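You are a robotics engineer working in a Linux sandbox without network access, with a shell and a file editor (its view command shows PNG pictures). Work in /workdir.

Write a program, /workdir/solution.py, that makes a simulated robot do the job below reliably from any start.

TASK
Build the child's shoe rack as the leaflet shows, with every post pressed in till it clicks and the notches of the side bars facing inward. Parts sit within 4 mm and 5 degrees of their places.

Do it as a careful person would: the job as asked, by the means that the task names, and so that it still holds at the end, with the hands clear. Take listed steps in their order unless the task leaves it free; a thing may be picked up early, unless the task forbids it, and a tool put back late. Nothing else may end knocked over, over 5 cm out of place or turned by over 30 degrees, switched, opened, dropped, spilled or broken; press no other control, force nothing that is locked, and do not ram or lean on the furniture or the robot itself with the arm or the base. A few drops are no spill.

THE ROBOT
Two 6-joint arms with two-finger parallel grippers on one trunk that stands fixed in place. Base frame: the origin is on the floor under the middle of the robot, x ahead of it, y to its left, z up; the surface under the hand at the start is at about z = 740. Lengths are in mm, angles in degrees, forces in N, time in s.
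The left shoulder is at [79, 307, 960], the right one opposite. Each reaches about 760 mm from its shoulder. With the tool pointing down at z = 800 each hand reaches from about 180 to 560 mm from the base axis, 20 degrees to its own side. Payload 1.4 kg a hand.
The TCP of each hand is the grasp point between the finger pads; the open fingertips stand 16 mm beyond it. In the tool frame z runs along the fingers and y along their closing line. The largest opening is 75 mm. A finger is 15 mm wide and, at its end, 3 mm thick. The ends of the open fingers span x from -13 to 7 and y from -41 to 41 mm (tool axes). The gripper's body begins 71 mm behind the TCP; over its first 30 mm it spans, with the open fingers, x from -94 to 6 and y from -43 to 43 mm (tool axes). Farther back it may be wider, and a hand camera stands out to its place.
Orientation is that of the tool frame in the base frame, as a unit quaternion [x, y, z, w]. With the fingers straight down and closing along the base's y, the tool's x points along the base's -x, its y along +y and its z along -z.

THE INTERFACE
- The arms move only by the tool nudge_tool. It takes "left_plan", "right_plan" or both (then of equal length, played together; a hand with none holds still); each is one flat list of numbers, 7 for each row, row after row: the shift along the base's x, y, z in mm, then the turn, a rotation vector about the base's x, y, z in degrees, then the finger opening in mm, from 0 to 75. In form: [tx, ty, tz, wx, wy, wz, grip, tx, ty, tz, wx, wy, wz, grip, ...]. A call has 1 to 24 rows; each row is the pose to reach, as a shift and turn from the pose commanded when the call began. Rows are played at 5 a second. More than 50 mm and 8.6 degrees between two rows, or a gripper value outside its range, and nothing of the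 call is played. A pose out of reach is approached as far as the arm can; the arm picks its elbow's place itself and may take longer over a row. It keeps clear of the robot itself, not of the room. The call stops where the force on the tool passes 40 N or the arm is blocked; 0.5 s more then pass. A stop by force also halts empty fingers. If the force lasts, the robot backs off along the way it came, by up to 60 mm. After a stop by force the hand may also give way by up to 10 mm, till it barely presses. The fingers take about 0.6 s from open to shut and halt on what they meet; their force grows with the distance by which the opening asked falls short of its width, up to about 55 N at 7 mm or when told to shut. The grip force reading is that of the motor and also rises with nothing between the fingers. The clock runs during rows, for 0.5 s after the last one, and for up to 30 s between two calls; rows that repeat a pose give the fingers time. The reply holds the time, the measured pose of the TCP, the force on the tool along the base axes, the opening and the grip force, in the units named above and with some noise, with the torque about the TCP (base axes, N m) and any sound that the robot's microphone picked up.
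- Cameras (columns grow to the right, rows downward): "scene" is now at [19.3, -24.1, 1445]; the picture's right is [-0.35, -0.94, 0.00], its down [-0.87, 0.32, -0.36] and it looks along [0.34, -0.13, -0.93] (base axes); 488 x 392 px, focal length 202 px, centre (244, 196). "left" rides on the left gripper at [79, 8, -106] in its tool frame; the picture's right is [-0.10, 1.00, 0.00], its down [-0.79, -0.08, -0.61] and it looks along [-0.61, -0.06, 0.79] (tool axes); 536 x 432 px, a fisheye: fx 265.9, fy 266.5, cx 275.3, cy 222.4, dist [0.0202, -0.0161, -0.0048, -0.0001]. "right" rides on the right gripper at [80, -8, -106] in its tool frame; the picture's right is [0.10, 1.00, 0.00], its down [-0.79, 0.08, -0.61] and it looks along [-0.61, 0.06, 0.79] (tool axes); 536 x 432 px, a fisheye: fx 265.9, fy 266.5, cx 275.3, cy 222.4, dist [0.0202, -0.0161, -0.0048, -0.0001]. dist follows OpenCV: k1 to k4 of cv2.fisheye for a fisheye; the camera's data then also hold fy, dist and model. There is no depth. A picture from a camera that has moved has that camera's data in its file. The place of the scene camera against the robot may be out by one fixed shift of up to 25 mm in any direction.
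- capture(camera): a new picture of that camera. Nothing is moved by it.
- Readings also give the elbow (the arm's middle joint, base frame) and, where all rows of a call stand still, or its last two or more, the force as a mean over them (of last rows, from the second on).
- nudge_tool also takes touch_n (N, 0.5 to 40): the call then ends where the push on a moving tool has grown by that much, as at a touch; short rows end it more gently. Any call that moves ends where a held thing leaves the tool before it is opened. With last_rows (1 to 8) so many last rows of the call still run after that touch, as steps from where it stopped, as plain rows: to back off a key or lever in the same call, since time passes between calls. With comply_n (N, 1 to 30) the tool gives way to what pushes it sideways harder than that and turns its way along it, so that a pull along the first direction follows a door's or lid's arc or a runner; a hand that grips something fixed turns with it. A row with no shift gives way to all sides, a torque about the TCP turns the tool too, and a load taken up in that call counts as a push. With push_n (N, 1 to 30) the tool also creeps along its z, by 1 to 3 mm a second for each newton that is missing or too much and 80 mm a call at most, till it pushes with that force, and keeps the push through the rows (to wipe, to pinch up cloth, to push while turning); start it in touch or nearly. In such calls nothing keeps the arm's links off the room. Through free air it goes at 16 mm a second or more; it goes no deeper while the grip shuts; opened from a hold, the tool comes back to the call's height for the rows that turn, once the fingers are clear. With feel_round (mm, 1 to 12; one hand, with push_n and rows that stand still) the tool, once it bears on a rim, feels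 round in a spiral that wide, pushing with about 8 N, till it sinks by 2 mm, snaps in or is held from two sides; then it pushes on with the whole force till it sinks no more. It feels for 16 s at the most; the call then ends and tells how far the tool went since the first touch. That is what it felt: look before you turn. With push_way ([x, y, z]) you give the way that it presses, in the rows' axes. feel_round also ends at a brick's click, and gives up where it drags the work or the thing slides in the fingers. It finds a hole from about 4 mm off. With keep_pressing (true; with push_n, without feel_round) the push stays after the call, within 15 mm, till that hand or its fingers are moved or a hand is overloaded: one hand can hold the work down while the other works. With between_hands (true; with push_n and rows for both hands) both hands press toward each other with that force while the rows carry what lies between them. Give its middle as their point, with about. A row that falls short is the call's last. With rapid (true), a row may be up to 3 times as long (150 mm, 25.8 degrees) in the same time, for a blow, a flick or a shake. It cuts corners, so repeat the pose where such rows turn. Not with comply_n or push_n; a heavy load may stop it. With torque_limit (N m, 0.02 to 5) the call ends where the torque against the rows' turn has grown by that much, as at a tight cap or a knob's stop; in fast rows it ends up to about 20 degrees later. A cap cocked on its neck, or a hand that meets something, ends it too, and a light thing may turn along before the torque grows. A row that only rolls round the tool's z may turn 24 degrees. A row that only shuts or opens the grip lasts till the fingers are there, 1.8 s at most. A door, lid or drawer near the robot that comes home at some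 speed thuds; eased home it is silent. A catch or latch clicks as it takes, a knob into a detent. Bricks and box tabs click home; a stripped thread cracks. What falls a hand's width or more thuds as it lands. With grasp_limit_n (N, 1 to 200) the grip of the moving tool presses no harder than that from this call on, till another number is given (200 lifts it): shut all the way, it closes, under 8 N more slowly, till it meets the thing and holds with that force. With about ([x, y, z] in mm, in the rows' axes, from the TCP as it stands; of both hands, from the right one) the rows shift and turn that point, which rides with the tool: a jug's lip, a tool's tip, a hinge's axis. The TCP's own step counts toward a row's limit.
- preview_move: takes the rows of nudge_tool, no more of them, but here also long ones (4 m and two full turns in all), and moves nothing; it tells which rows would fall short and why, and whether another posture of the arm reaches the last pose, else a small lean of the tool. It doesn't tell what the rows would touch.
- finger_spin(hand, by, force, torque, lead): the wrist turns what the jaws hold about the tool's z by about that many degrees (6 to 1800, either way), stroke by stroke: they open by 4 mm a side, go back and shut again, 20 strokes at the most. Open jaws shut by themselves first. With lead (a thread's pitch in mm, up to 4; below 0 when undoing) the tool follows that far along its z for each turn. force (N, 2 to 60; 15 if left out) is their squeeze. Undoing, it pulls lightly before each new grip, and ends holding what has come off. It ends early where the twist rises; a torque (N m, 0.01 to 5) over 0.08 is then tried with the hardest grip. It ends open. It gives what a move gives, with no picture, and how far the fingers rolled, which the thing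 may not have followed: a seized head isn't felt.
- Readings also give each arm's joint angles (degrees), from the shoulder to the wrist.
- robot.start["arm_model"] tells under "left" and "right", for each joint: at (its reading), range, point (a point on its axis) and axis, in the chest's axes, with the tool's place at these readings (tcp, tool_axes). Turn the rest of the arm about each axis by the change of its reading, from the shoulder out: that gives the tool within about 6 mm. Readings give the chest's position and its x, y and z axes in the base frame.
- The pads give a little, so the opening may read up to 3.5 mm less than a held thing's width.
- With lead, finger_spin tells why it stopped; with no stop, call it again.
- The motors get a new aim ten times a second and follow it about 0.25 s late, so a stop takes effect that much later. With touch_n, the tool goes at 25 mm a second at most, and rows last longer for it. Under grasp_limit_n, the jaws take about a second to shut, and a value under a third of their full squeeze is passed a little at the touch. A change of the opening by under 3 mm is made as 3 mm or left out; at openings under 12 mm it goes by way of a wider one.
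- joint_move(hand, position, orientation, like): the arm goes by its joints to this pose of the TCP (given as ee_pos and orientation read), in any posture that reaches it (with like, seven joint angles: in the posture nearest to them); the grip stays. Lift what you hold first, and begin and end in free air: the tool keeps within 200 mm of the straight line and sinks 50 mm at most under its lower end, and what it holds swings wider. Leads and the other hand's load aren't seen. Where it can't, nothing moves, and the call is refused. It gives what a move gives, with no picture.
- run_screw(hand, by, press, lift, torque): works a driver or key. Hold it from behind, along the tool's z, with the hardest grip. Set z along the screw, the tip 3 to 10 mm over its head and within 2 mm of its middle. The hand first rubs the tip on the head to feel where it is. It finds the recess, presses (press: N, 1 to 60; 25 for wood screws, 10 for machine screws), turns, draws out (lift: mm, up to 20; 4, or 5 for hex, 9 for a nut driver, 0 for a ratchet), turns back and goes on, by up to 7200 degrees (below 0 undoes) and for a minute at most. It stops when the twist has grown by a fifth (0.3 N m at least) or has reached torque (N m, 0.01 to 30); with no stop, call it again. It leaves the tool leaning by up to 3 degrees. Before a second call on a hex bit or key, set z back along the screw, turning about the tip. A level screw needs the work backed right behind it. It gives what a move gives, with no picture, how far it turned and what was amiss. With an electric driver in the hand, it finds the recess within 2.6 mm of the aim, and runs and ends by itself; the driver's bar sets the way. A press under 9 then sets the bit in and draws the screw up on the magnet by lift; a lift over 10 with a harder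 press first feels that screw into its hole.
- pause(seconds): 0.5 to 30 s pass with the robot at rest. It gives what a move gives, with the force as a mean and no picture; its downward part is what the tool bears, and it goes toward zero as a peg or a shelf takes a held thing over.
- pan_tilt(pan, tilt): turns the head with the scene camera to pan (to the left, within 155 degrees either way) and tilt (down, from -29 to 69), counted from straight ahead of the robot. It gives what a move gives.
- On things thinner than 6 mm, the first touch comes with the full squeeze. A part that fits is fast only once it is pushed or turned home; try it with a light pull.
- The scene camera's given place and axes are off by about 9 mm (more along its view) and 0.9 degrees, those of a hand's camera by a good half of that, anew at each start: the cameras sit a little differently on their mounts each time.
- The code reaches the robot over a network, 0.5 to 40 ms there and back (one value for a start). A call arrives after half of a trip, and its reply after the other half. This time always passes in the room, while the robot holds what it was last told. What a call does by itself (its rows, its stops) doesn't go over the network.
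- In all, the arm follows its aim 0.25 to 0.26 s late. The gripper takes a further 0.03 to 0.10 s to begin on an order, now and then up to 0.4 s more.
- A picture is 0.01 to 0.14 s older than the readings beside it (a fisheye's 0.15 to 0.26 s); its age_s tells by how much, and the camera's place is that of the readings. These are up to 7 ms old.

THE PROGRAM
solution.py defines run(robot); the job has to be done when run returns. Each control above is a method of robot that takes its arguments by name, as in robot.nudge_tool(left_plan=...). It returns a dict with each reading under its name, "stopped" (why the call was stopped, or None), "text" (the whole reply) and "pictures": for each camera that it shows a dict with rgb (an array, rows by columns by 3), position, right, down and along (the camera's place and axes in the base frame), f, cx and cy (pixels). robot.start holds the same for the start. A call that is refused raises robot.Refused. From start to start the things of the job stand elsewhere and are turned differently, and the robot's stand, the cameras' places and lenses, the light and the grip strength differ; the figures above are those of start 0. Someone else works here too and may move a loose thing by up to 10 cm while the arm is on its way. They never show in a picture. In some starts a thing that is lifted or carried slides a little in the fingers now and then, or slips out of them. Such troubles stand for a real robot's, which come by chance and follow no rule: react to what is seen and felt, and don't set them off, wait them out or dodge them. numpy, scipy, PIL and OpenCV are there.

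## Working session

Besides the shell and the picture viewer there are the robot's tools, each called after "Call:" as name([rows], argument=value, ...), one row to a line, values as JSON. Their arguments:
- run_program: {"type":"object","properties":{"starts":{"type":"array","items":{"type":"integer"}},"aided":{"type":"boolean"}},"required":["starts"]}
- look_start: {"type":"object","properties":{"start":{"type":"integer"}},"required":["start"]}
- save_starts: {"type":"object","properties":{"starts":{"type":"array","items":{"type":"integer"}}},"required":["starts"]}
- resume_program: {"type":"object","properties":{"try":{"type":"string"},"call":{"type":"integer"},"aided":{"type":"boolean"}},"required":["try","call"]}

Start 0 reads:
t: 0.0
left_ee_pos: [295.9, 400.5, 998.0]
left_orientation: [-0.007, 1.0, 0.004, -0.02]
left_contact_force: [-0.1, 0.0, -0.7]
left_ft_torque: [0.03, -0.01, -0.03]
left_grip_width: 75.0
left_grasp_force: 0.0
left_joint angles: [-19.2, 7.5, 0.0, 92.9, 81.6, 91.2, -18.4]
left_elbow: [111.1, 318.0, 1222.0]
right_ee_pos: [311.8, -241.8, 960.0]
right_orientation: [-0.004, 1.0, 0.011, 0.005]
right_contact_force: [-1.3, -0.4, -0.1]
right_ft_torque: [0.02, -0.01, -0.02]
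right_grip_width: 75.0
right_grasp_force: 0.1
right_joint angles: [10.6, 5.8, 0.0, 102.9, 70.4, 88.9, 10.2]
right_elbow: [105.9, -291.1, 1223.0]
chest position: [-0.0, 0.1, 959.9]
chest axes: [[1.0, 0.0, 0.0], [0.0, 1.0, 0.0], [0.0, 0.0, 1.0]]
head pan, tilt: [-20.3, 68.8]
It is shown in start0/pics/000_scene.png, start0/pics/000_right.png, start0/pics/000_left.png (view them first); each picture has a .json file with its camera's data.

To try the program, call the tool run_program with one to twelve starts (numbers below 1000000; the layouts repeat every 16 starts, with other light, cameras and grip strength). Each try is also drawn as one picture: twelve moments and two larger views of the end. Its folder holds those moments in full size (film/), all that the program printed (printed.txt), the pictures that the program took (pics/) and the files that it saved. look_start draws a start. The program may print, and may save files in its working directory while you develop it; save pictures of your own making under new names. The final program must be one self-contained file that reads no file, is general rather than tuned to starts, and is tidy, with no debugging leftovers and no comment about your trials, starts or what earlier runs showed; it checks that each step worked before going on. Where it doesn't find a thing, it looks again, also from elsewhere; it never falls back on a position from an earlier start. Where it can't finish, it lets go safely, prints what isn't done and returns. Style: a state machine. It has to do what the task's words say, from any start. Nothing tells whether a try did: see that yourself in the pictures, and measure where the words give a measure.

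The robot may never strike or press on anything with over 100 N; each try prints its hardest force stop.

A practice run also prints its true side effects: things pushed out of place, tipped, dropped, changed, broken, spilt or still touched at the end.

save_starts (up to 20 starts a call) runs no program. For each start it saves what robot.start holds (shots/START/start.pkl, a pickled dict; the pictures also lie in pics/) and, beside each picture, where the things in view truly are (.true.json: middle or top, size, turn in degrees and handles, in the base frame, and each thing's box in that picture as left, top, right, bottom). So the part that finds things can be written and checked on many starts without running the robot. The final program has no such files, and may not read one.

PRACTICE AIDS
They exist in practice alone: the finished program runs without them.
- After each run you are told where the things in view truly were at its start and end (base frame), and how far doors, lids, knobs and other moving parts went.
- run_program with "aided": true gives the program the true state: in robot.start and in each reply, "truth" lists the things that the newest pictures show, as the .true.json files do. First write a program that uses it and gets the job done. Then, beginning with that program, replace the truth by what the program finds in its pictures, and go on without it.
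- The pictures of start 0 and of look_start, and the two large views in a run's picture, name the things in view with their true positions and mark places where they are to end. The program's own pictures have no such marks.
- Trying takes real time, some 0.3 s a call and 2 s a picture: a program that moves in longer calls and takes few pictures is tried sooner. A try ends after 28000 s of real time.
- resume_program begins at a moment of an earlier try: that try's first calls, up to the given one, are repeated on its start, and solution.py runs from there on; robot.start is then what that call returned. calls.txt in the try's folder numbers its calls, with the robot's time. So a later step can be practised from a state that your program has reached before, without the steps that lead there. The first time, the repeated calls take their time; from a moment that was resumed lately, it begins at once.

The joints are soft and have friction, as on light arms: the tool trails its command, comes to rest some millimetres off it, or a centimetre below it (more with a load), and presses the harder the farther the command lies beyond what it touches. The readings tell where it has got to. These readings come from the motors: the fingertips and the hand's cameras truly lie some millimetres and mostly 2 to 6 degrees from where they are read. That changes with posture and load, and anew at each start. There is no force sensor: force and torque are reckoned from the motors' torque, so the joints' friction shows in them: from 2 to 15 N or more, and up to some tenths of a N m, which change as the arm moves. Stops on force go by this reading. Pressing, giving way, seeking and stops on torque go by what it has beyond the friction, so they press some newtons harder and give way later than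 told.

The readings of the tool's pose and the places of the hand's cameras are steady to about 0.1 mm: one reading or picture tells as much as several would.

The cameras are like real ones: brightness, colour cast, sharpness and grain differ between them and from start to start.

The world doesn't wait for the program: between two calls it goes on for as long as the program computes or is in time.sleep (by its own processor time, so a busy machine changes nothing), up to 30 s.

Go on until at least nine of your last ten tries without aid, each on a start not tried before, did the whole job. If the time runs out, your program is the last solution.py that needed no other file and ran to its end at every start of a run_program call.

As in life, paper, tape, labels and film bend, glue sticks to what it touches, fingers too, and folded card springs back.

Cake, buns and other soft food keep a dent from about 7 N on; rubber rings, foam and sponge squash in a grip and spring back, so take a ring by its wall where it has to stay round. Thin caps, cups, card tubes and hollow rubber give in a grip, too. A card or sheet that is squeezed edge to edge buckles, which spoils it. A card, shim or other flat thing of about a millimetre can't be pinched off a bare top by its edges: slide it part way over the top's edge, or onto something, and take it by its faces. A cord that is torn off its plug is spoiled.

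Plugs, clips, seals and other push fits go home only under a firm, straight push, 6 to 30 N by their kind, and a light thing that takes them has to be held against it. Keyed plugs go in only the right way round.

```bash
cd /workdir; ls -laR . | head -50; nproc; free -g; python3 -V; python3 -c "import cv2, scipy, numpy; print(cv2.__version__, scipy.__version__, numpy.__version__)"; cat start0/pics/*.json
```

```text
.:
total 16
drwxr-xr-x  4 agent agent 4096 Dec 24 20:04 .
drwxr-xr-x 22 root  root  4096 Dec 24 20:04 ..
drwxr-xr-x  2 agent agent 4096 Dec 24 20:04 pics
drwxr-xr-x  3 agent agent 4096 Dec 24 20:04 start0

./pics:
total 8
drwxr-xr-x 2 agent agent 4096 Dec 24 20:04 .
drwxr-xr-x 4 agent agent 4096 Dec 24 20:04 ..

./start0:
total 12
drwxr-xr-x 3 agent agent 4096 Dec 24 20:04 .
drwxr-xr-x 4 agent agent 4096 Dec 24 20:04 ..
drwxr-xr-x 2 agent agent 4096 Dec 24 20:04 pics

./start0/pics:
total 992
drwxr-xr-x 2 agent agent   4096 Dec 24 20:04 .
drwxr-xr-x 3 agent agent   4096 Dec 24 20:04 ..
-rw-r--r-- 1 agent agent    273 Jan  1  1970 000_left.json
-rw-r--r-- 1 agent agent 323283 Jan  1  1970 000_left.png
-rw-r--r-- 1 agent agent    275 Jan  1  1970 000_right.json
-rw-r--r-- 1 agent agent 382977 Jan  1  1970 000_right.png
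-rw-r--r-- 1 agent agent    192 Jan  1  1970 000_scene.json
-rw-r--r-- 1 agent agent 285504 Jan  1  1970 000_scene.png
2
               total        used        free      shared  buff/cache   available
Mem:               3           0           3           0           0           3
Swap:              0           0           0
Python 3.13.15
4.12.0 1.16.1 2.3.5
{"position": [219.5, 407.2, 1107.0], "right": [0.0844, 0.9964, 0.0046], "down": [0.8122, -0.0715, 0.579], "along": [0.5773, -0.045, -0.8153], "f": 265.9, "cx": 275.3, "cy": 222.4, "fy": 266.5, "dist": [0.0202, -0.0161, -0.0048, -0.0001], "model": "fisheye", "age_s": 0.217}{"position": [231.0, -252.3, 1065.7], "right": [-0.1047, 0.9944, 0.0199], "down": [0.7796, 0.0696, 0.6224], "along": [0.6175, 0.0807, -0.7824], "f": 265.9, "cx": 275.3, "cy": 222.4, "fy": 266.5, "dist": [0.0202, -0.0161, -0.0048, -0.0001], "model": "fisheye", "age_s": 0.186}{"position": [19.3, -24.1, 1445.0], "right": [-0.3462, -0.9382, 0.0], "down": [-0.8744, 0.3227, -0.3624], "along": [0.34, -0.1254, -0.932], "f": 201.9, "cx": 244.0, "cy": 196.0, "age_s": 0.08}
```

View /workdir/start0/pics/000_scene.png

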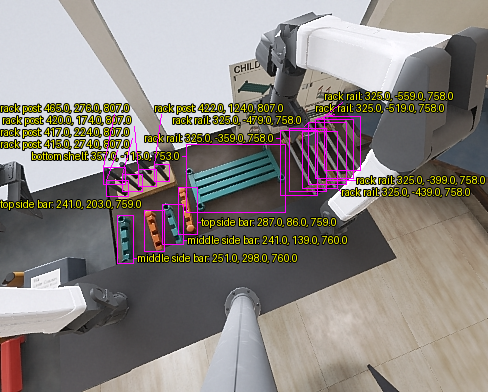

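View /workdir/start0/pics/000_right.png

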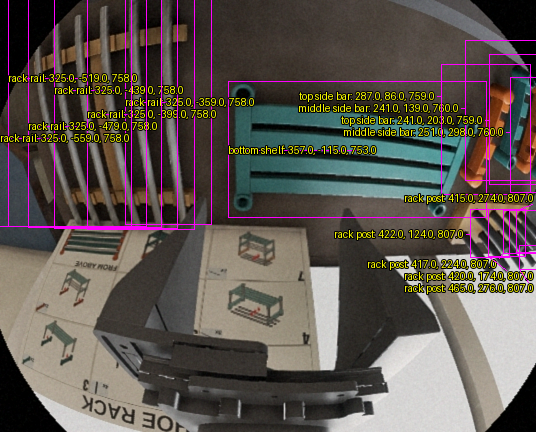

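View /workdir/start0/pics/000_left.png

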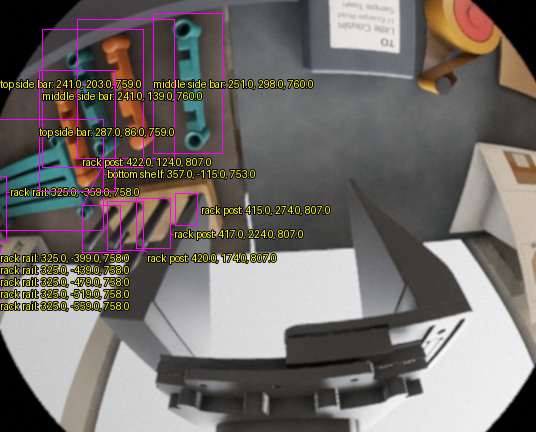

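Call:
save_starts(starts=[0,1,2,3,4,5,6,7,8,9,10,11,12,13,14,15])

```text
shots/0: start.pkl, pics/000_scene.true.json, pics/000_right.true.json, pics/000_left.true.json
shots/1: start.pkl, pics/000_scene.true.json, pics/000_right.true.json, pics/000_left.true.json
shots/2: start.pkl, pics/000_scene.true.json, pics/000_right.true.json, pics/000_left.true.json
shots/3: start.pkl, pics/000_scene.true.json, pics/000_right.true.json, pics/000_left.true.json
shots/4: start.pkl, pics/000_scene.true.json, pics/000_right.true.json, pics/000_left.true.json
shots/5: start.pkl, pics/000_scene.true.json, pics/000_right.true.json, pics/000_left.true.json
shots/6: start.pkl, pics/000_scene.true.json, pics/000_right.true.json, pics/000_left.true.json
shots/7: start.pkl, pics/000_scene.true.json, pics/000_right.true.json, pics/000_left.true.json
shots/8: start.pkl, pics/000_scene.true.json, pics/000_right.true.json, pics/000_left.true.json
shots/9: start.pkl, pics/000_scene.true.json, pics/000_right.true.json, pics/000_left.true.json
shots/10: start.pkl, pics/000_scene.true.json, pics/000_right.true.json, pics/000_left.true.json
shots/11: start.pkl, pics/000_scene.true.json, pics/000_right.true.json, pics/000_left.true.json
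shots/12: start.pkl, pics/000_scene.true.json, pics/000_right.true.json, pics/000_left.true.json
shots/13: start.pkl, pics/000_scene.true.json, pics/000_right.true.json, pics/000_left.true.json
shots/14: start.pkl, pics/000_scene.true.json, pics/000_right.true.json, pics/000_left.true.json
shots/15: start.pkl, pics/000_scene.true.json, pics/000_right.true.json, pics/000_left.true.json
```

```bash
cd /workdir; ls shots/0 shots/0/pics; python3 -c "
import json
d=json.load(open('shots/0/pics/000_scene.true.json'))
print(type(d))
for t in (d if isinstance(d,list) else d.items()): print(t)
"; python3 -c "
import pickle
d=pickle.load(open('shots/0/start.pkl','rb'))
for k,v in d.items():
    if k=='pictures':
        for c,p in v.items(): print(c,{a:(b if a!='rgb' else b.shape) for a,b in p.items()})
    else: print(k,v)
"
```

```text
shots/0:
pics
start.pkl

shots/0/pics:
000_left.json
000_left.png
000_left.true.json
000_right.json
000_right.png
000_right.true.json
000_scene.json
000_scene.png
000_scene.true.json
<class 'dict'>
('time_s', 0.0)
('things', [{'name': 'bottom shelf', 'centre': [357.0, -115.0, 753.0], 'size': [337.0, 171.0, 26.0], 'yaw': -89.0, 'tilt': 0, 'foot_top_z': [740.0, 766.0], 'box': [186, 144, 285, 212]}, {'name': 'middle side bar', 'centre': [251.0, 298.0, 760.0], 'size': [25.0, 170.0, 40.0], 'yaw': -92.0, 'tilt': 0, 'foot_top_z': [740.0, 780.0], 'box': [117, 215, 133, 263]}, {'name': 'middle side bar', 'centre': [241.0, 139.0, 760.0], 'size': [25.0, 170.0, 40.0], 'yaw': 96.0, 'tilt': 0, 'foot_top_z': [740.0, 780.0], 'box': [162, 204, 183, 244]}, {'name': 'rack rail', 'centre': [325.0, -359.0, 758.0], 'size': [320.0, 12.0, 12.0], 'yaw': 0.0, 'tilt': 7, 'foot_top_z': [751.0, 765.0], 'box': [280, 130, 317, 195]}, {'name': 'rack rail', 'centre': [325.0, -399.0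, 758.0], 'size': [320.0, 12.0, 12.0], 'yaw': 0.0, 'tilt': 7, 'foot_top_z': [751.0, 765.0], 'box': [289, 128, 326, 191]}, {'name': 'rack rail', 'centre': [325.0, -439.0, 758.0], 'size': [320.0, 12.0, 12.0], 'yaw': 0.0, 'tilt': 7, 'foot_top_z': [751.0, 765.0], 'box': [302, 131, 337, 188]}, {'name': 'top side bar', 'centre': [241.0, 203.0, 759.0], 'size': [25.0, 170.0, 38.0], 'yaw': -85.0, 'tilt': 0, 'foot_top_z': [740.0, 778.0], 'box': [144, 210, 164, 251]}, {'name': 'top side bar', 'centre': [287.0, 86.0, 759.0], 'size': [25.0, 170.0, 38.0], 'yaw': 88.0, 'tilt': 0, 'foot_top_z': [740.0, 778.0], 'box': [178, 187, 197, 234]}, {'name': 'rack rail', 'centre': [325.0, -479.0, 758.0], 'size': [320.0, 12.0, 12.0], 'yaw': 0.0, 'tilt': 7, 'foot_top_z': [751.0, 765.0], 'box': [308, 122, 346, 184]}, {'name': 'rack rail', 'centre': [325.0, -519.0, 758.0], 'size': [320.0, 12.0, 12.0], 'yaw': 0.0, 'tilt': 7, 'foot_top_z': [751.0, 765.0], 'box': [315, 119, 353, 178]}, {'name': 'rack rail', 'centre': [325.0, -559.0, 758.0], 'size': [320.0, 12.0, 12.0], 'yaw': 0.0, 'tilt': 7, 'foot_top_z': [751.0, 765.0], 'box': [324, 116, 360, 170]}, {'name': 'rack post', 'centre': [415.0, 274.0, 807.0], 'size': [16.0, 16.0, 118.0], 'yaw': -87.0, 'tilt': 0, 'foot_top_z': [748.0, 866.0], 'box': [106, 180, 128, 196]}, {'name': 'rack post', 'centre': [417.0, 224.0, 807.0], 'size': [16.0, 16.0, 118.0], 'yaw': -87.0, 'tilt': 0, 'foot_top_z': [748.0, 866.0], 'box': [122, 174, 142, 191]}, {'name': 'rack post', 'centre': [420.0, 174.0, 807.0], 'size': [16.0, 16.0, 118.0], 'yaw': -87.0, 'tilt': 0, 'foot_top_z': [748.0, 866.0], 'box': [138, 169, 156, 186]}, {'name': 'rack post', 'centre': [422.0, 124.0, 807.0], 'size': [16.0, 16.0, 118.0], 'yaw': -87.0, 'tilt': 0, 'foot_top_z': [748.0, 866.0], 'box': [154, 164, 169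, 181]}, {'name': 'rack post', 'centre': [465.0, 276.0, 807.0], 'size': [16.0, 16.0, 118.0], 'yaw': -87.0, 'tilt': 0, 'foot_top_z': [748.0, 866.0], 'box': [103, 167, 125, 184]}])
stopped None
text t: 0.0
left_ee_pos: [295.9, 400.5, 998.0]
left_orientation: [-0.007, 1.0, 0.004, -0.02]
left_contact_force: [-0.1, 0.0, -0.7]
left_ft_torque: [0.03, -0.01, -0.03]
left_grip_width: 75.0
left_grasp_force: 0.0
left_joint angles: [-19.2, 7.5, 0.0, 92.9, 81.6, 91.2, -18.4]
left_elbow: [111.1, 318.0, 1222.0]
right_ee_pos: [311.8, -241.8, 960.0]
right_orientation: [-0.004, 1.0, 0.011, 0.005]
right_contact_force: [-1.3, -0.4, -0.1]
right_ft_torque: [0.02, -0.01, -0.02]
right_grip_width: 75.0
right_grasp_force: 0.1
right_joint angles: [10.6, 5.8, 0.0, 102.9, 70.4, 88.9, 10.2]
right_elbow: [105.9, -291.1, 1223.0]
chest position: [-0.0, 0.1, 959.9]
chest axes: [[1.0, 0.0, 0.0], [0.0, 1.0, 0.0], [0.0, 0.0, 1.0]]
head pan, tilt: [-20.3, 68.8]
t 0.0
left_ee_pos [295.9, 400.5, 998.0]
left_orientation [-0.007, 1.0, 0.004, -0.02]
left_contact_force [-0.1, 0.0, -0.7]
left_ft_torque [0.03, -0.01, -0.03]
left_grip_width 75.0
left_grasp_force 0.0
left_joint angles [-19.2, 7.5, 0.0, 92.9, 81.6, 91.2, -18.4]
left_elbow [111.1, 318.0, 1222.0]
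right_ee_pos [311.8, -241.8, 960.0]
right_orientation [-0.004, 1.0, 0.011, 0.005]
right_contact_force [-1.3, -0.4, -0.1]
right_ft_torque [0.02, -0.01, -0.02]
right_grip_width 75.0
right_grasp_force 0.1
right_joint angles [10.6, 5.8, 0.0, 102.9, 70.4, 88.9, 10.2]
right_elbow [105.9, -291.1, 1223.0]
chest position [-0.0, 0.1, 959.9]
chest axes [[1.0, 0.0, 0.0], [0.0, 1.0, 0.0], [0.0, 0.0, 1.0]]
head pan, tilt [-20.3, 68.8]
scene {'position': array([  19.3,  -24.1, 1445. ]), 'right': array([-0.3462, -0.9382,  0.    ]), 'down': array([-0.8744,  0.3227, -0.3624]), 'along': array([ 0.34  , -0.1254, -0.932 ]), 'f': 201.9, 'cx': 244.0, 'cy': 196.0, 'age_s': 0.08, 'rgb': (392, 488, 3)}
right {'position': array([ 231. , -252.3, 1065.7]), 'right': array([-0.1047,  0.9944,  0.0199]), 'down': array([0.7796, 0.0696, 0.6224]), 'along': array([ 0.6175,  0.0807, -0.7824]), 'f': 265.9, 'cx': 275.3, 'cy': 222.4, 'fy': 266.5, 'dist': array([ 0.0202, -0.0161, -0.0048, -0.0001]), 'model': 'fisheye', 'age_s': 0.186, 'rgb': (432, 536, 3)}
left {'position': array([ 219.5,  407.2, 1107. ]), 'right': array([0.0844, 0.9964, 0.0046]), 'down': array([ 0.8122, -0.0715,  0.579 ]), 'along': array([ 0.5773, -0.045 , -0.8153]), 'f': 265.9, 'cx': 275.3, 'cy': 222.4, 'fy': 266.5, 'dist': array([ 0.0202, -0.0161, -0.0048, -0.0001]), 'model': 'fisheye', 'age_s': 0.217, 'rgb': (432, 536, 3)}
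arm_model {'left': {'at': [-19.19, 7.48, 0.0, 92.94, 81.63, 91.2, -18.43], 'range': [[-148.0, 173.0], [-88.0, 118.0], [0.0, 0.0], [2.0, 175.0], [-88.0, 88.0], [2.0, 178.0], [-118.0, 118.0]], 'point': [[60.0, 300.0, -40.9], [78.9, 306.6, 0.0], [78.9, 306.6, 0.0], [111.3, 317.8, 261.8], [349.2, 400.6, 276.5], [383.9, 412.8, 201.1], [345.2, 400.1, 167.2]], 'axis': [[0.0, 0.0, -1.0], [-0.3288, 0.9444, 0.0], [0.0, 0.0, 0.0], [-0.3288, 0.9444, 0.0], [-0.3288, 0.9444, 0.0], [0.9438, 0.3286, -0.0358], [0.0406, -0.008, 0.9991]], 'slides': [False, False, False, False, False, False, False], 'tcp': [295.9, 400.5, 38.1], 'tool_axes': [[-0.9991, -0.0131, 0.0405], [-0.0128, 0.9999, 0.0085], [-0.0406, 0.008, -0.9991]]}, 'right': {'at': [10.6, 5.84, 0.0, 102.9, 70.43, 88.92, 10.22], 'range': [[-148.0, 173.0], [-88.0, 118.0], [0.0, 0.0], [2.0, 175.0], [-88.0, 88.0], [2.0, 178.0], [-118.0, 118.0]], 'point': [[60.0, -300.0, -40.9], [79.7, -296.3, 0.0], [79.7, -296.3, 0.0], [106.0, -291.4, 262.6], [353.0, -245.1, 240.7], [392.9, -237.7, 167.3], [354.5, -244.2, 131.5]], 'axis': [[0.0, 0.0, 1.0], [-0.184, 0.9829, 0.0], [0.0, 0.0, 0.0], [-0.184, 0.9829, 0.0], [-0.184, 0.9829, 0.0], [-0.9828, -0.184, -0.0146], [0.0109, 0.0212, -0.9997]], 'slides': [False, False, False, False, False, False, False], 'tcp': [311.9, -241.7, 0.0], 'tool_axes': [[-0.9999, -0.0066, -0.011], [-0.0068, 0.9998, 0.0211], [0.0109, 0.0212, -0.9997]]}}
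```

```bash
cd /workdir; mkdir -p v; cat > mont.py <<'E'
import sys, cv2, numpy as np
def mont(files, out, cols=2, s=1.0):
    ims=[cv2.imread(f) if isinstance(f,str) else f for f in files]
    ims=[cv2.resize(i,None,fx=s,fy=s,interpolation=cv2.INTER_CUBIC) for i in ims]
    h=max(i.shape[0] for i in ims); w=max(i.shape[1] for i in ims)
    rows=(len(ims)+cols-1)//cols
    M=np.zeros((rows*h,cols*w,3),np.uint8)
    for k,i in enumerate(ims):
        M[(k//cols)*h:(k//cols)*h+i.shape[0],(k%cols)*w:(k%cols)*w+i.shape[1]]=i
    cv2.imwrite(out,M)
if __name__=='__main__':
    mont(sys.argv[4:],sys.argv[1],int(sys.argv[2]),float(sys.argv[3]))
E
python3 mont.py v/a.png 4 1 $(for i in 0 1 2 3 4 5 6 7 8 9 10 11 12 13 14 15; do echo shots/$i/pics/000_scene.png; done)
python3 mont.py v/b.png 1 3 shots/0/pics/000_right.png
python3 - <<'E'
import json,pickle
for s in range(16):
    th={}
    for c in ['scene','left','right']:
        for t in json.load(open(f'shots/{s}/pics/000_{c}.true.json'))['things']:
            th[(t['name'],tuple(t['centre']))]=t
    d=pickle.load(open(f'shots/{s}/start.pkl','rb'))
    print('START',s,d['left_ee_pos'],d['right_ee_pos'],d['head pan, tilt'],d['chest position'])
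    by={}
    for (n,c),t in sorted(th.items()):
        by.setdefault(n,[]).append('(%d,%d,%d|%d)'%(*c,t['yaw']))
    for n,v in by.items(): print('  ',n,' '.join(v))
E
```

```text
START 0 [295.9, 400.5, 998.0] [311.8, -241.8, 960.0] [-20.3, 68.8] [-0.0, 0.1, 959.9]
   bottom shelf (357,-115,753|-89)
   middle side bar (241,139,760|96) (251,298,760|-92)
   rack post (415,274,807|-87) (417,224,807|-87) (420,174,807|-87) (422,124,807|-87) (465,276,807|-87)
   rack rail (325,-559,758|0) (325,-519,758|0) (325,-479,758|0) (325,-439,758|0) (325,-399,758|0) (325,-359,758|0)
   top side bar (241,203,759|-85) (287,86,759|88)
START 1 [222.8, 506.7, 1008.0] [268.3, -57.7, 960.9] [17.4, 61.9] [-0.1, 0.0, 960.2]
   bottom shelf (392,93,753|-88)
   middle side bar (281,538,760|18) (299,392,760|92)
   rack post (454,325,807|-102) (465,374,807|-102) (475,423,807|-102) (486,472,807|-102) (535,461,807|-102)
   rack rail (368,-344,758|-1) (368,-304,758|-1) (369,-264,758|-1) (369,-224,758|-1) (370,-184,758|-1) (371,-144,758|-1)
   top side bar (320,292,759|90) (379,509,759|178)
START 2 [245.9, 482.4, 977.1] [319.1, -94.6, 962.4] [8.9, 64.0] [0.0, 0.1, 960.0]
   bottom shelf (369,33,753|-86)
   middle side bar (244,280,760|72) (289,489,760|66)
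   rack post (420,279,807|-98) (427,329,807|-98) (434,379,807|-98) (440,428,807|-98) (490,421,807|-98)
   rack rail (318,-402,758|-2) (319,-362,758|-2) (321,-322,758|-2) (322,-282,758|-2) (323,-242,758|-2) (324,-202,758|-2)
   top side bar (214,43,759|-1) (242,395,759|-85)
START 3 [280.8, 433.1, 959.4] [300.3, -150.8, 999.7] [-4.8, 48.6] [-0.1, 0.2, 960.0]
   bottom shelf (451,-72,753|-100)
   middle side bar (415,200,760|97) (449,381,760|29)
   rack post (554,160,807|-92) (556,210,807|-92) (558,260,807|-92) (559,310,807|-92) (609,308,807|-92)
   rack rail (475,-508,758|0) (475,-468,758|0) (475,-428,758|0) (475,-388,758|0) (475,-348,758|0) (475,-308,758|0)
   top side bar (414,143,759|88) (677,175,759|-10)
START 4 [270.0, 447.3, 958.8] [355.3, -180.1, 961.1] [2.6, 58.2] [-0.0, 0.1, 959.8]
   bottom shelf (447,-34,753|-98)
   middle side bar (379,434,760|153) (388,208,760|83)
   rack post (566,186,807|-90) (566,236,807|-90) (566,286,807|-90) (566,336,807|-90) (616,336,807|-90)
   rack rail (475,-459,758|0) (475,-419,758|0) (475,-379,758|0) (475,-339,758|0) (475,-299,758|0) (475,-259,758|0)
   top side bar (421,300,759|-93) (590,407,759|-93)
START 5 [284.3, 424.6, 958.3] [313.9, -245.5, 960.4] [-0.9, 63.9] [-0.0, 0.0, 959.9]
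   bottom shelf (317,-78,753|-106)
   middle side bar (240,380,760|159) (246,206,760|90)
   rack post (421,183,807|-104) (433,232,807|-104) (445,280,807|-104) (458,329,807|-104) (506,317,807|-104)
   rack rail (325,-509,758|0) (325,-469,758|0) (325,-429,758|0) (325,-389,758|0) (325,-349,758|0) (325,-309,758|0)
   top side bar (261,150,759|-85) (271,262,759|-94)
START 6 [239.3, 484.5, 1025.8] [319.2, -102.0, 962.1] [10.7, 62.5] [-0.0, -0.2, 960.1]
   bottom shelf (494,57,753|-91)
   middle side bar (331,82,760|167) (428,493,760|84)
   rack post (571,277,807|-90) (571,327,807|-90) (571,377,807|-90) (571,427,807|-90) (621,427,807|-90)
   rack rail (475,-359,758|0) (475,-319,758|0) (475,-279,758|0) (475,-239,758|0) (475,-199,758|0) (475,-159,758|0)
   top side bar (393,428,759|-97) (399,326,759|-64)
START 7 [349.9, 181.4, 961.5] [304.6, -134.3, 960.7] [2.7, 62.3] [0.0, -0.2, 960.0]
   bottom shelf (424,-10,753|-86)
   middle side bar (275,436,760|-180) (320,252,760|90)
   rack post (468,247,807|-95) (473,297,807|-95) (478,346,807|-95) (483,396,807|-95) (532,391,807|-95)
   rack rail (272,-37,746|-89) (375,-459,758|0) (375,-419,758|0) (375,-379,758|0) (375,-339,758|0) (375,-299,758|0)
   top side bar (301,304,759|-86) (332,209,759|91)
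START 8 [252.8, 470.3, 955.3] [305.2, -132.9, 961.1] [6.7, 60.7] [0.1, -0.1, 960.1]
   bottom shelf (409,1,753|-94)
   middle side bar (347,482,760|-41) (367,289,760|-91)
   rack post (521,264,807|-103) (532,312,807|-103) (543,361,807|-103) (554,410,807|-103) (603,399,807|-103)
   rack rail (421,-423,758|-1) (422,-383,758|-1) (423,-343,758|-1) (423,-303,758|-1) (424,-263,758|-1) (424,-223,758|-1)
   top side bar (364,351,759|-95) (589,109,759|-146)
START 9 [251.6, 467.6, 958.2] [305.4, -131.5, 999.2] [-6.0, 56.2] [0.0, -0.1, 959.9]
   bottom shelf (429,-1,753|-74)
   middle side bar (345,290,760|93) (442,485,760|-170)
   rack post (520,262,807|-96) (525,312,807|-96) (530,361,807|-96) (536,411,807|-96) (585,406,807|-96)
   rack rail (412,-425,758|0) (413,-385,758|0) (413,-345,758|0) (413,-305,758|0) (413,-265,758|0) (413,-225,758|0)
   top side bar (344,240,759|90) (380,359,759|-86)
START 10 [280.7, 431.4, 958.1] [294.6, -165.5, 1025.5] [-10.3, 65.3] [-0.1, -0.1, 960.2]
   bottom shelf (390,-49,753|-93)
   middle side bar (245,111,760|-7) (278,316,760|83)
   rack post (459,183,807|-95) (463,233,807|-95) (467,283,807|-95) (471,333,807|-95) (521,329,807|-95)
   rack rail (370,-522,758|0) (370,-482,758|0) (371,-442,758|0) (371,-402,758|0) (371,-362,758|0) (371,-322,758|0)
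   top side bar (296,254,759|-88) (530,-5,759|174)
START 11 [271.4, 454.7, 1009.6] [311.0, -123.1, 962.0] [-1.6, 59.2] [0.0, 0.1, 959.8]
   bottom shelf (469,-39,753|-70)
   middle side bar (411,423,760|-61) (428,253,760|85)
   rack post (557,227,807|-104) (569,276,807|-104) (581,324,807|-104) (593,373,807|-104) (641,361,807|-104)
   rack rail (460,-282,758|1) (461,-322,758|1) (462,-362,758|1) (463,-442,758|1) (463,-402,758|1) (464,-482,758|1)
   top side bar (395,314,759|-82) (419,197,759|91)
START 12 [304.8, 136.7, 962.0] [314.9, -104.3, 962.8] [6.3, 66.4] [0.1, -0.0, 960.0]
   bottom shelf (351,36,753|96)
   middle side bar (236,295,760|91) (273,462,760|21)
   rack post (401,416,807|-90) (402,266,807|-90) (402,316,807|-90) (402,366,807|-90) (451,416,807|-90)
   rack rail (315,-416,758|0) (315,-376,758|0) (316,-336,758|0) (316,-296,758|0) (316,-256,758|0) (316,-216,758|0)
   top side bar (257,347,759|-87) (270,242,759|90)
START 13 [268.1, 452.4, 958.4] [304.3, -143.9, 960.6] [-3.1, 58.1] [0.1, -0.0, 960.2]
   bottom shelf (487,-35,753|-91)
   middle side bar (409,396,760|-98) (417,204,760|98)
   rack post (556,348,807|-76) (568,300,807|-76) (580,251,807|-76) (592,202,807|-76) (605,360,807|-76)
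   rack rail (466,-476,758|-1) (467,-436,758|-1) (468,-396,758|-1) (469,-356,758|-1) (470,-316,758|-1) (471,-276,758|-1)
   top side bar (347,-8,759|-16) (387,326,759|-88)
START 14 [252.7, 473.0, 957.6] [317.7, -106.1, 960.9] [-3.1, 61.5] [-0.2, -0.2, 960.0]
   bottom shelf (438,10,753|-91)
   middle side bar (353,330,760|83) (616,365,760|-178)
   rack post (496,401,807|-84) (501,351,807|-84) (506,301,807|-84) (511,251,807|-84) (546,406,807|-84)
   rack rail (417,-262,758|0) (417,-222,758|0) (418,-422,758|0) (418,-382,758|0) (418,-342,758|0) (418,-302,758|0)
   top side bar (363,391,759|-96) (370,215,759|86)
START 15 [259.5, 465.4, 957.3] [314.1, -112.8, 961.6] [8.0, 63.1] [0.0, 0.0, 959.9]
   bottom shelf (375,3,753|-80)
   middle side bar (278,487,760|-53) (310,297,760|109)
   rack post (457,241,807|-105) (470,290,807|-105) (484,338,807|-105) (497,386,807|-105) (545,373,807|-105)
   rack rail (364,-270,758|1) (364,-230,758|1) (365,-350,758|1) (365,-310,758|1) (366,-390,758|1) (367,-430,758|1)
   top side bar (321,222,759|92) (321,384,759|87)
```

View /workdir/v/a.png

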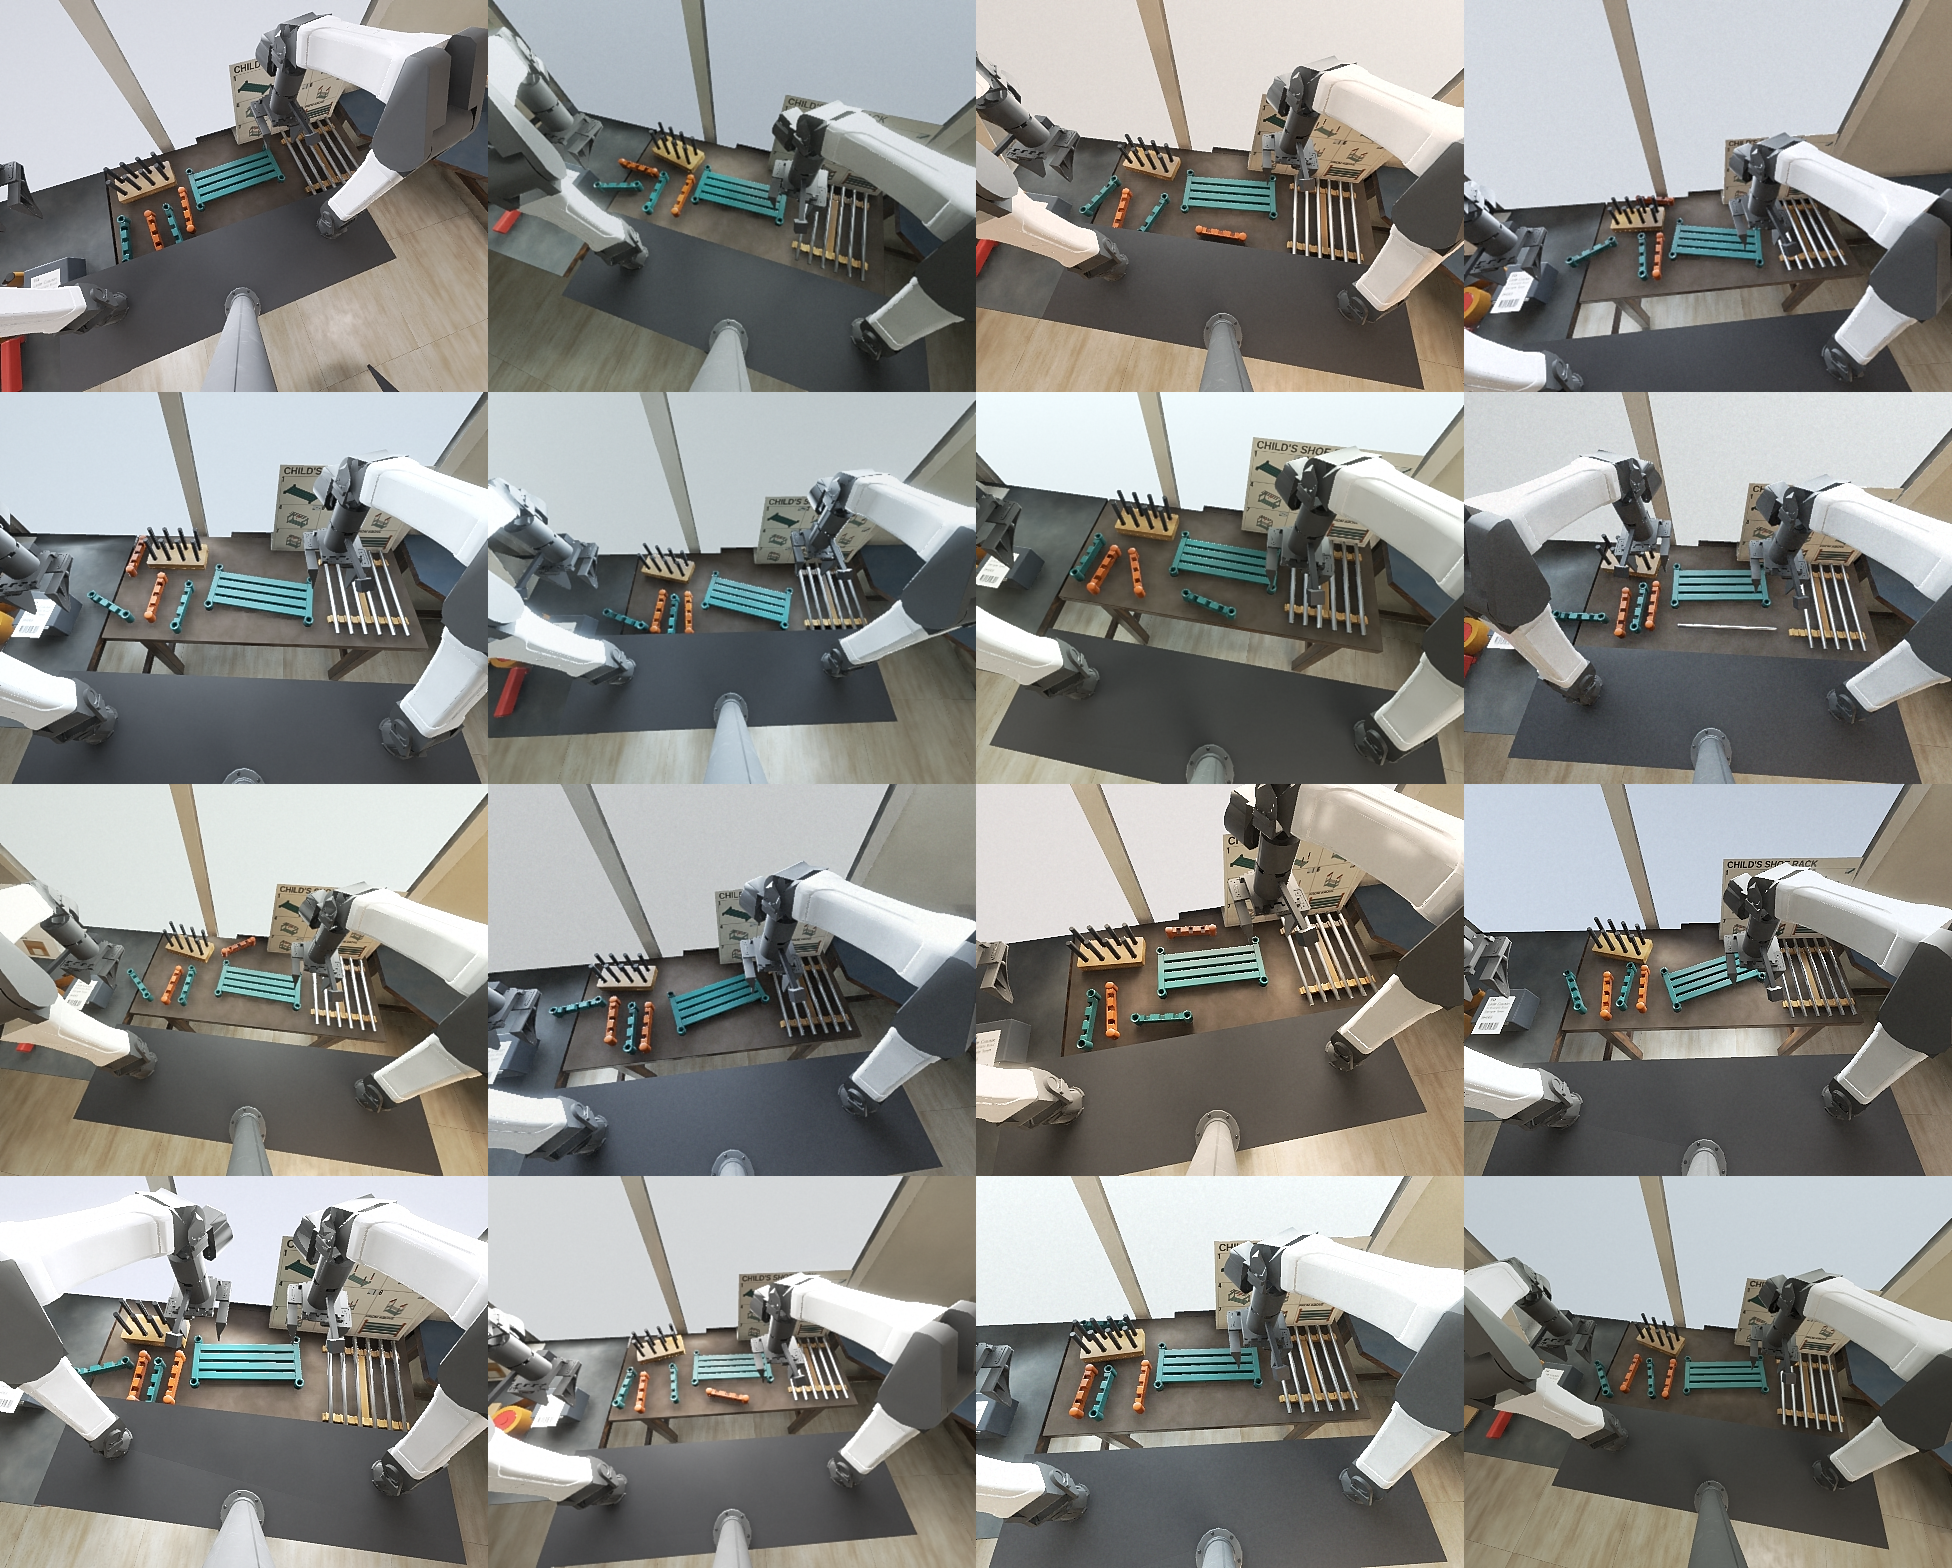

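View /workdir/v/b.png

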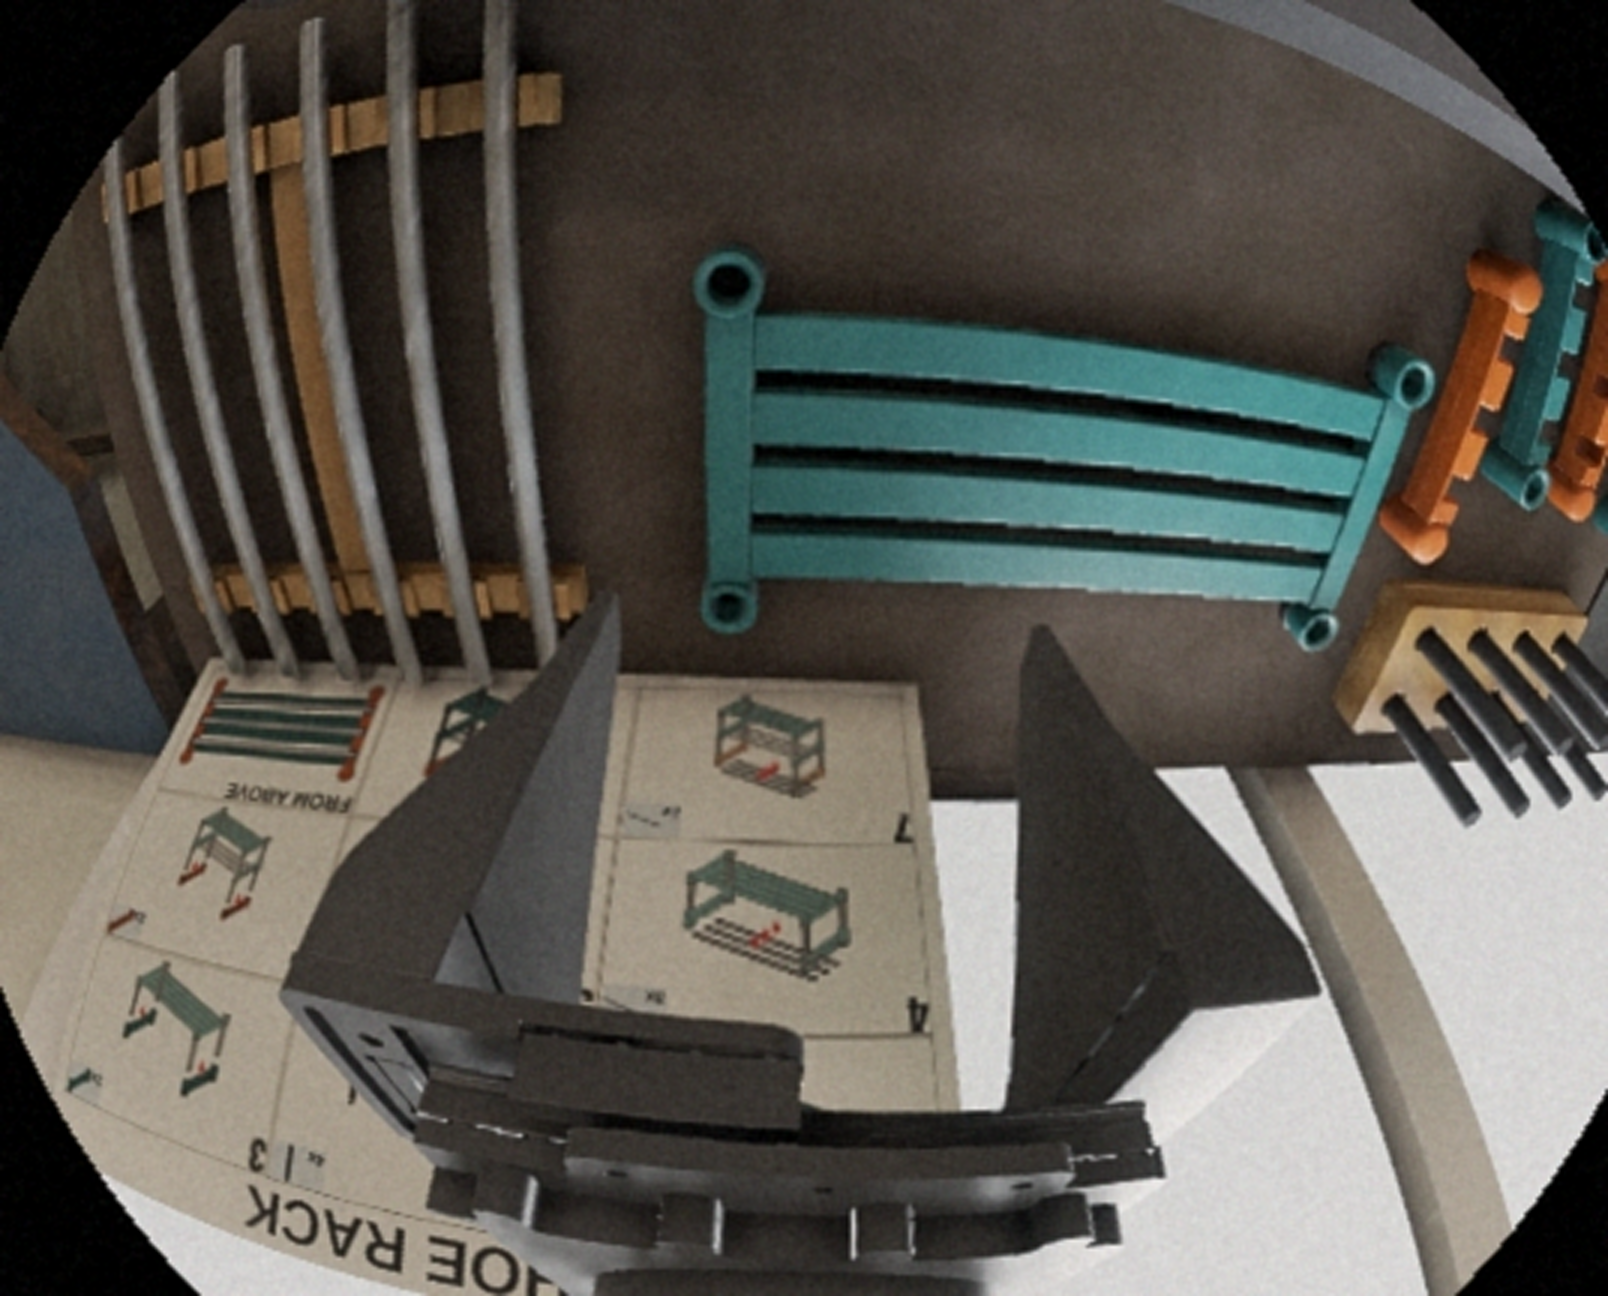

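Call:
look_start(start=7)

```text
t: 0.0
left_ee_pos: [349.9, 181.4, 961.5]
left_orientation: [0.003, 1.0, -0.009, 0.003]
left_contact_force: [-0.3, 0.7, -0.5]
left_ft_torque: [0.01, -0.04, -0.01]
left_grip_width: 75.0
left_grasp_force: 0.0
left_joint angles: [19.2, 17.6, 0.0, 88.3, 73.4, 89.1, 18.8]
left_elbow: [154.0, 267.0, 1212.1]
right_ee_pos: [304.6, -134.3, 960.7]
right_orientation: [-0.009, 1.0, 0.01, 0.003]
right_contact_force: [-0.8, 0.4, -0.3]
right_ft_torque: [0.04, 0.02, -0.02]
right_grip_width: 75.0
right_grasp_force: 0.1
right_joint angles: [29.6, 12.7, 0.0, 94.8, 71.7, 89.2, 28.5]
right_elbow: [127.9, -261.0, 1217.9]
chest position: [0.0, -0.2, 960.0]
chest axes: [[1.0, 0.0004, 0.0], [-0.0004, 1.0, 0.0], [0.0, 0.0, 1.0]]
head pan, tilt: [2.7, 62.3]
pictures: runs/002_start7/pics/000_scene.png, runs/002_start7/pics/000_right.png, runs/002_start7/pics/000_left.png
```

```bash
cd /workdir; python3 mont.py v/a.png 4 1 $(for i in 0 1 2 3 4 5 6 7 8 9 10 11 12 13 14 15; do echo shots/$i/pics/000_right.png; done); python3 mont.py v/b.png 4 1 $(for i in 0 1 2 3 4 5 6 7 8 9 10 11 12 13 14 15; do echo shots/$i/pics/000_left.png; done)
```

```text
(no output)
```

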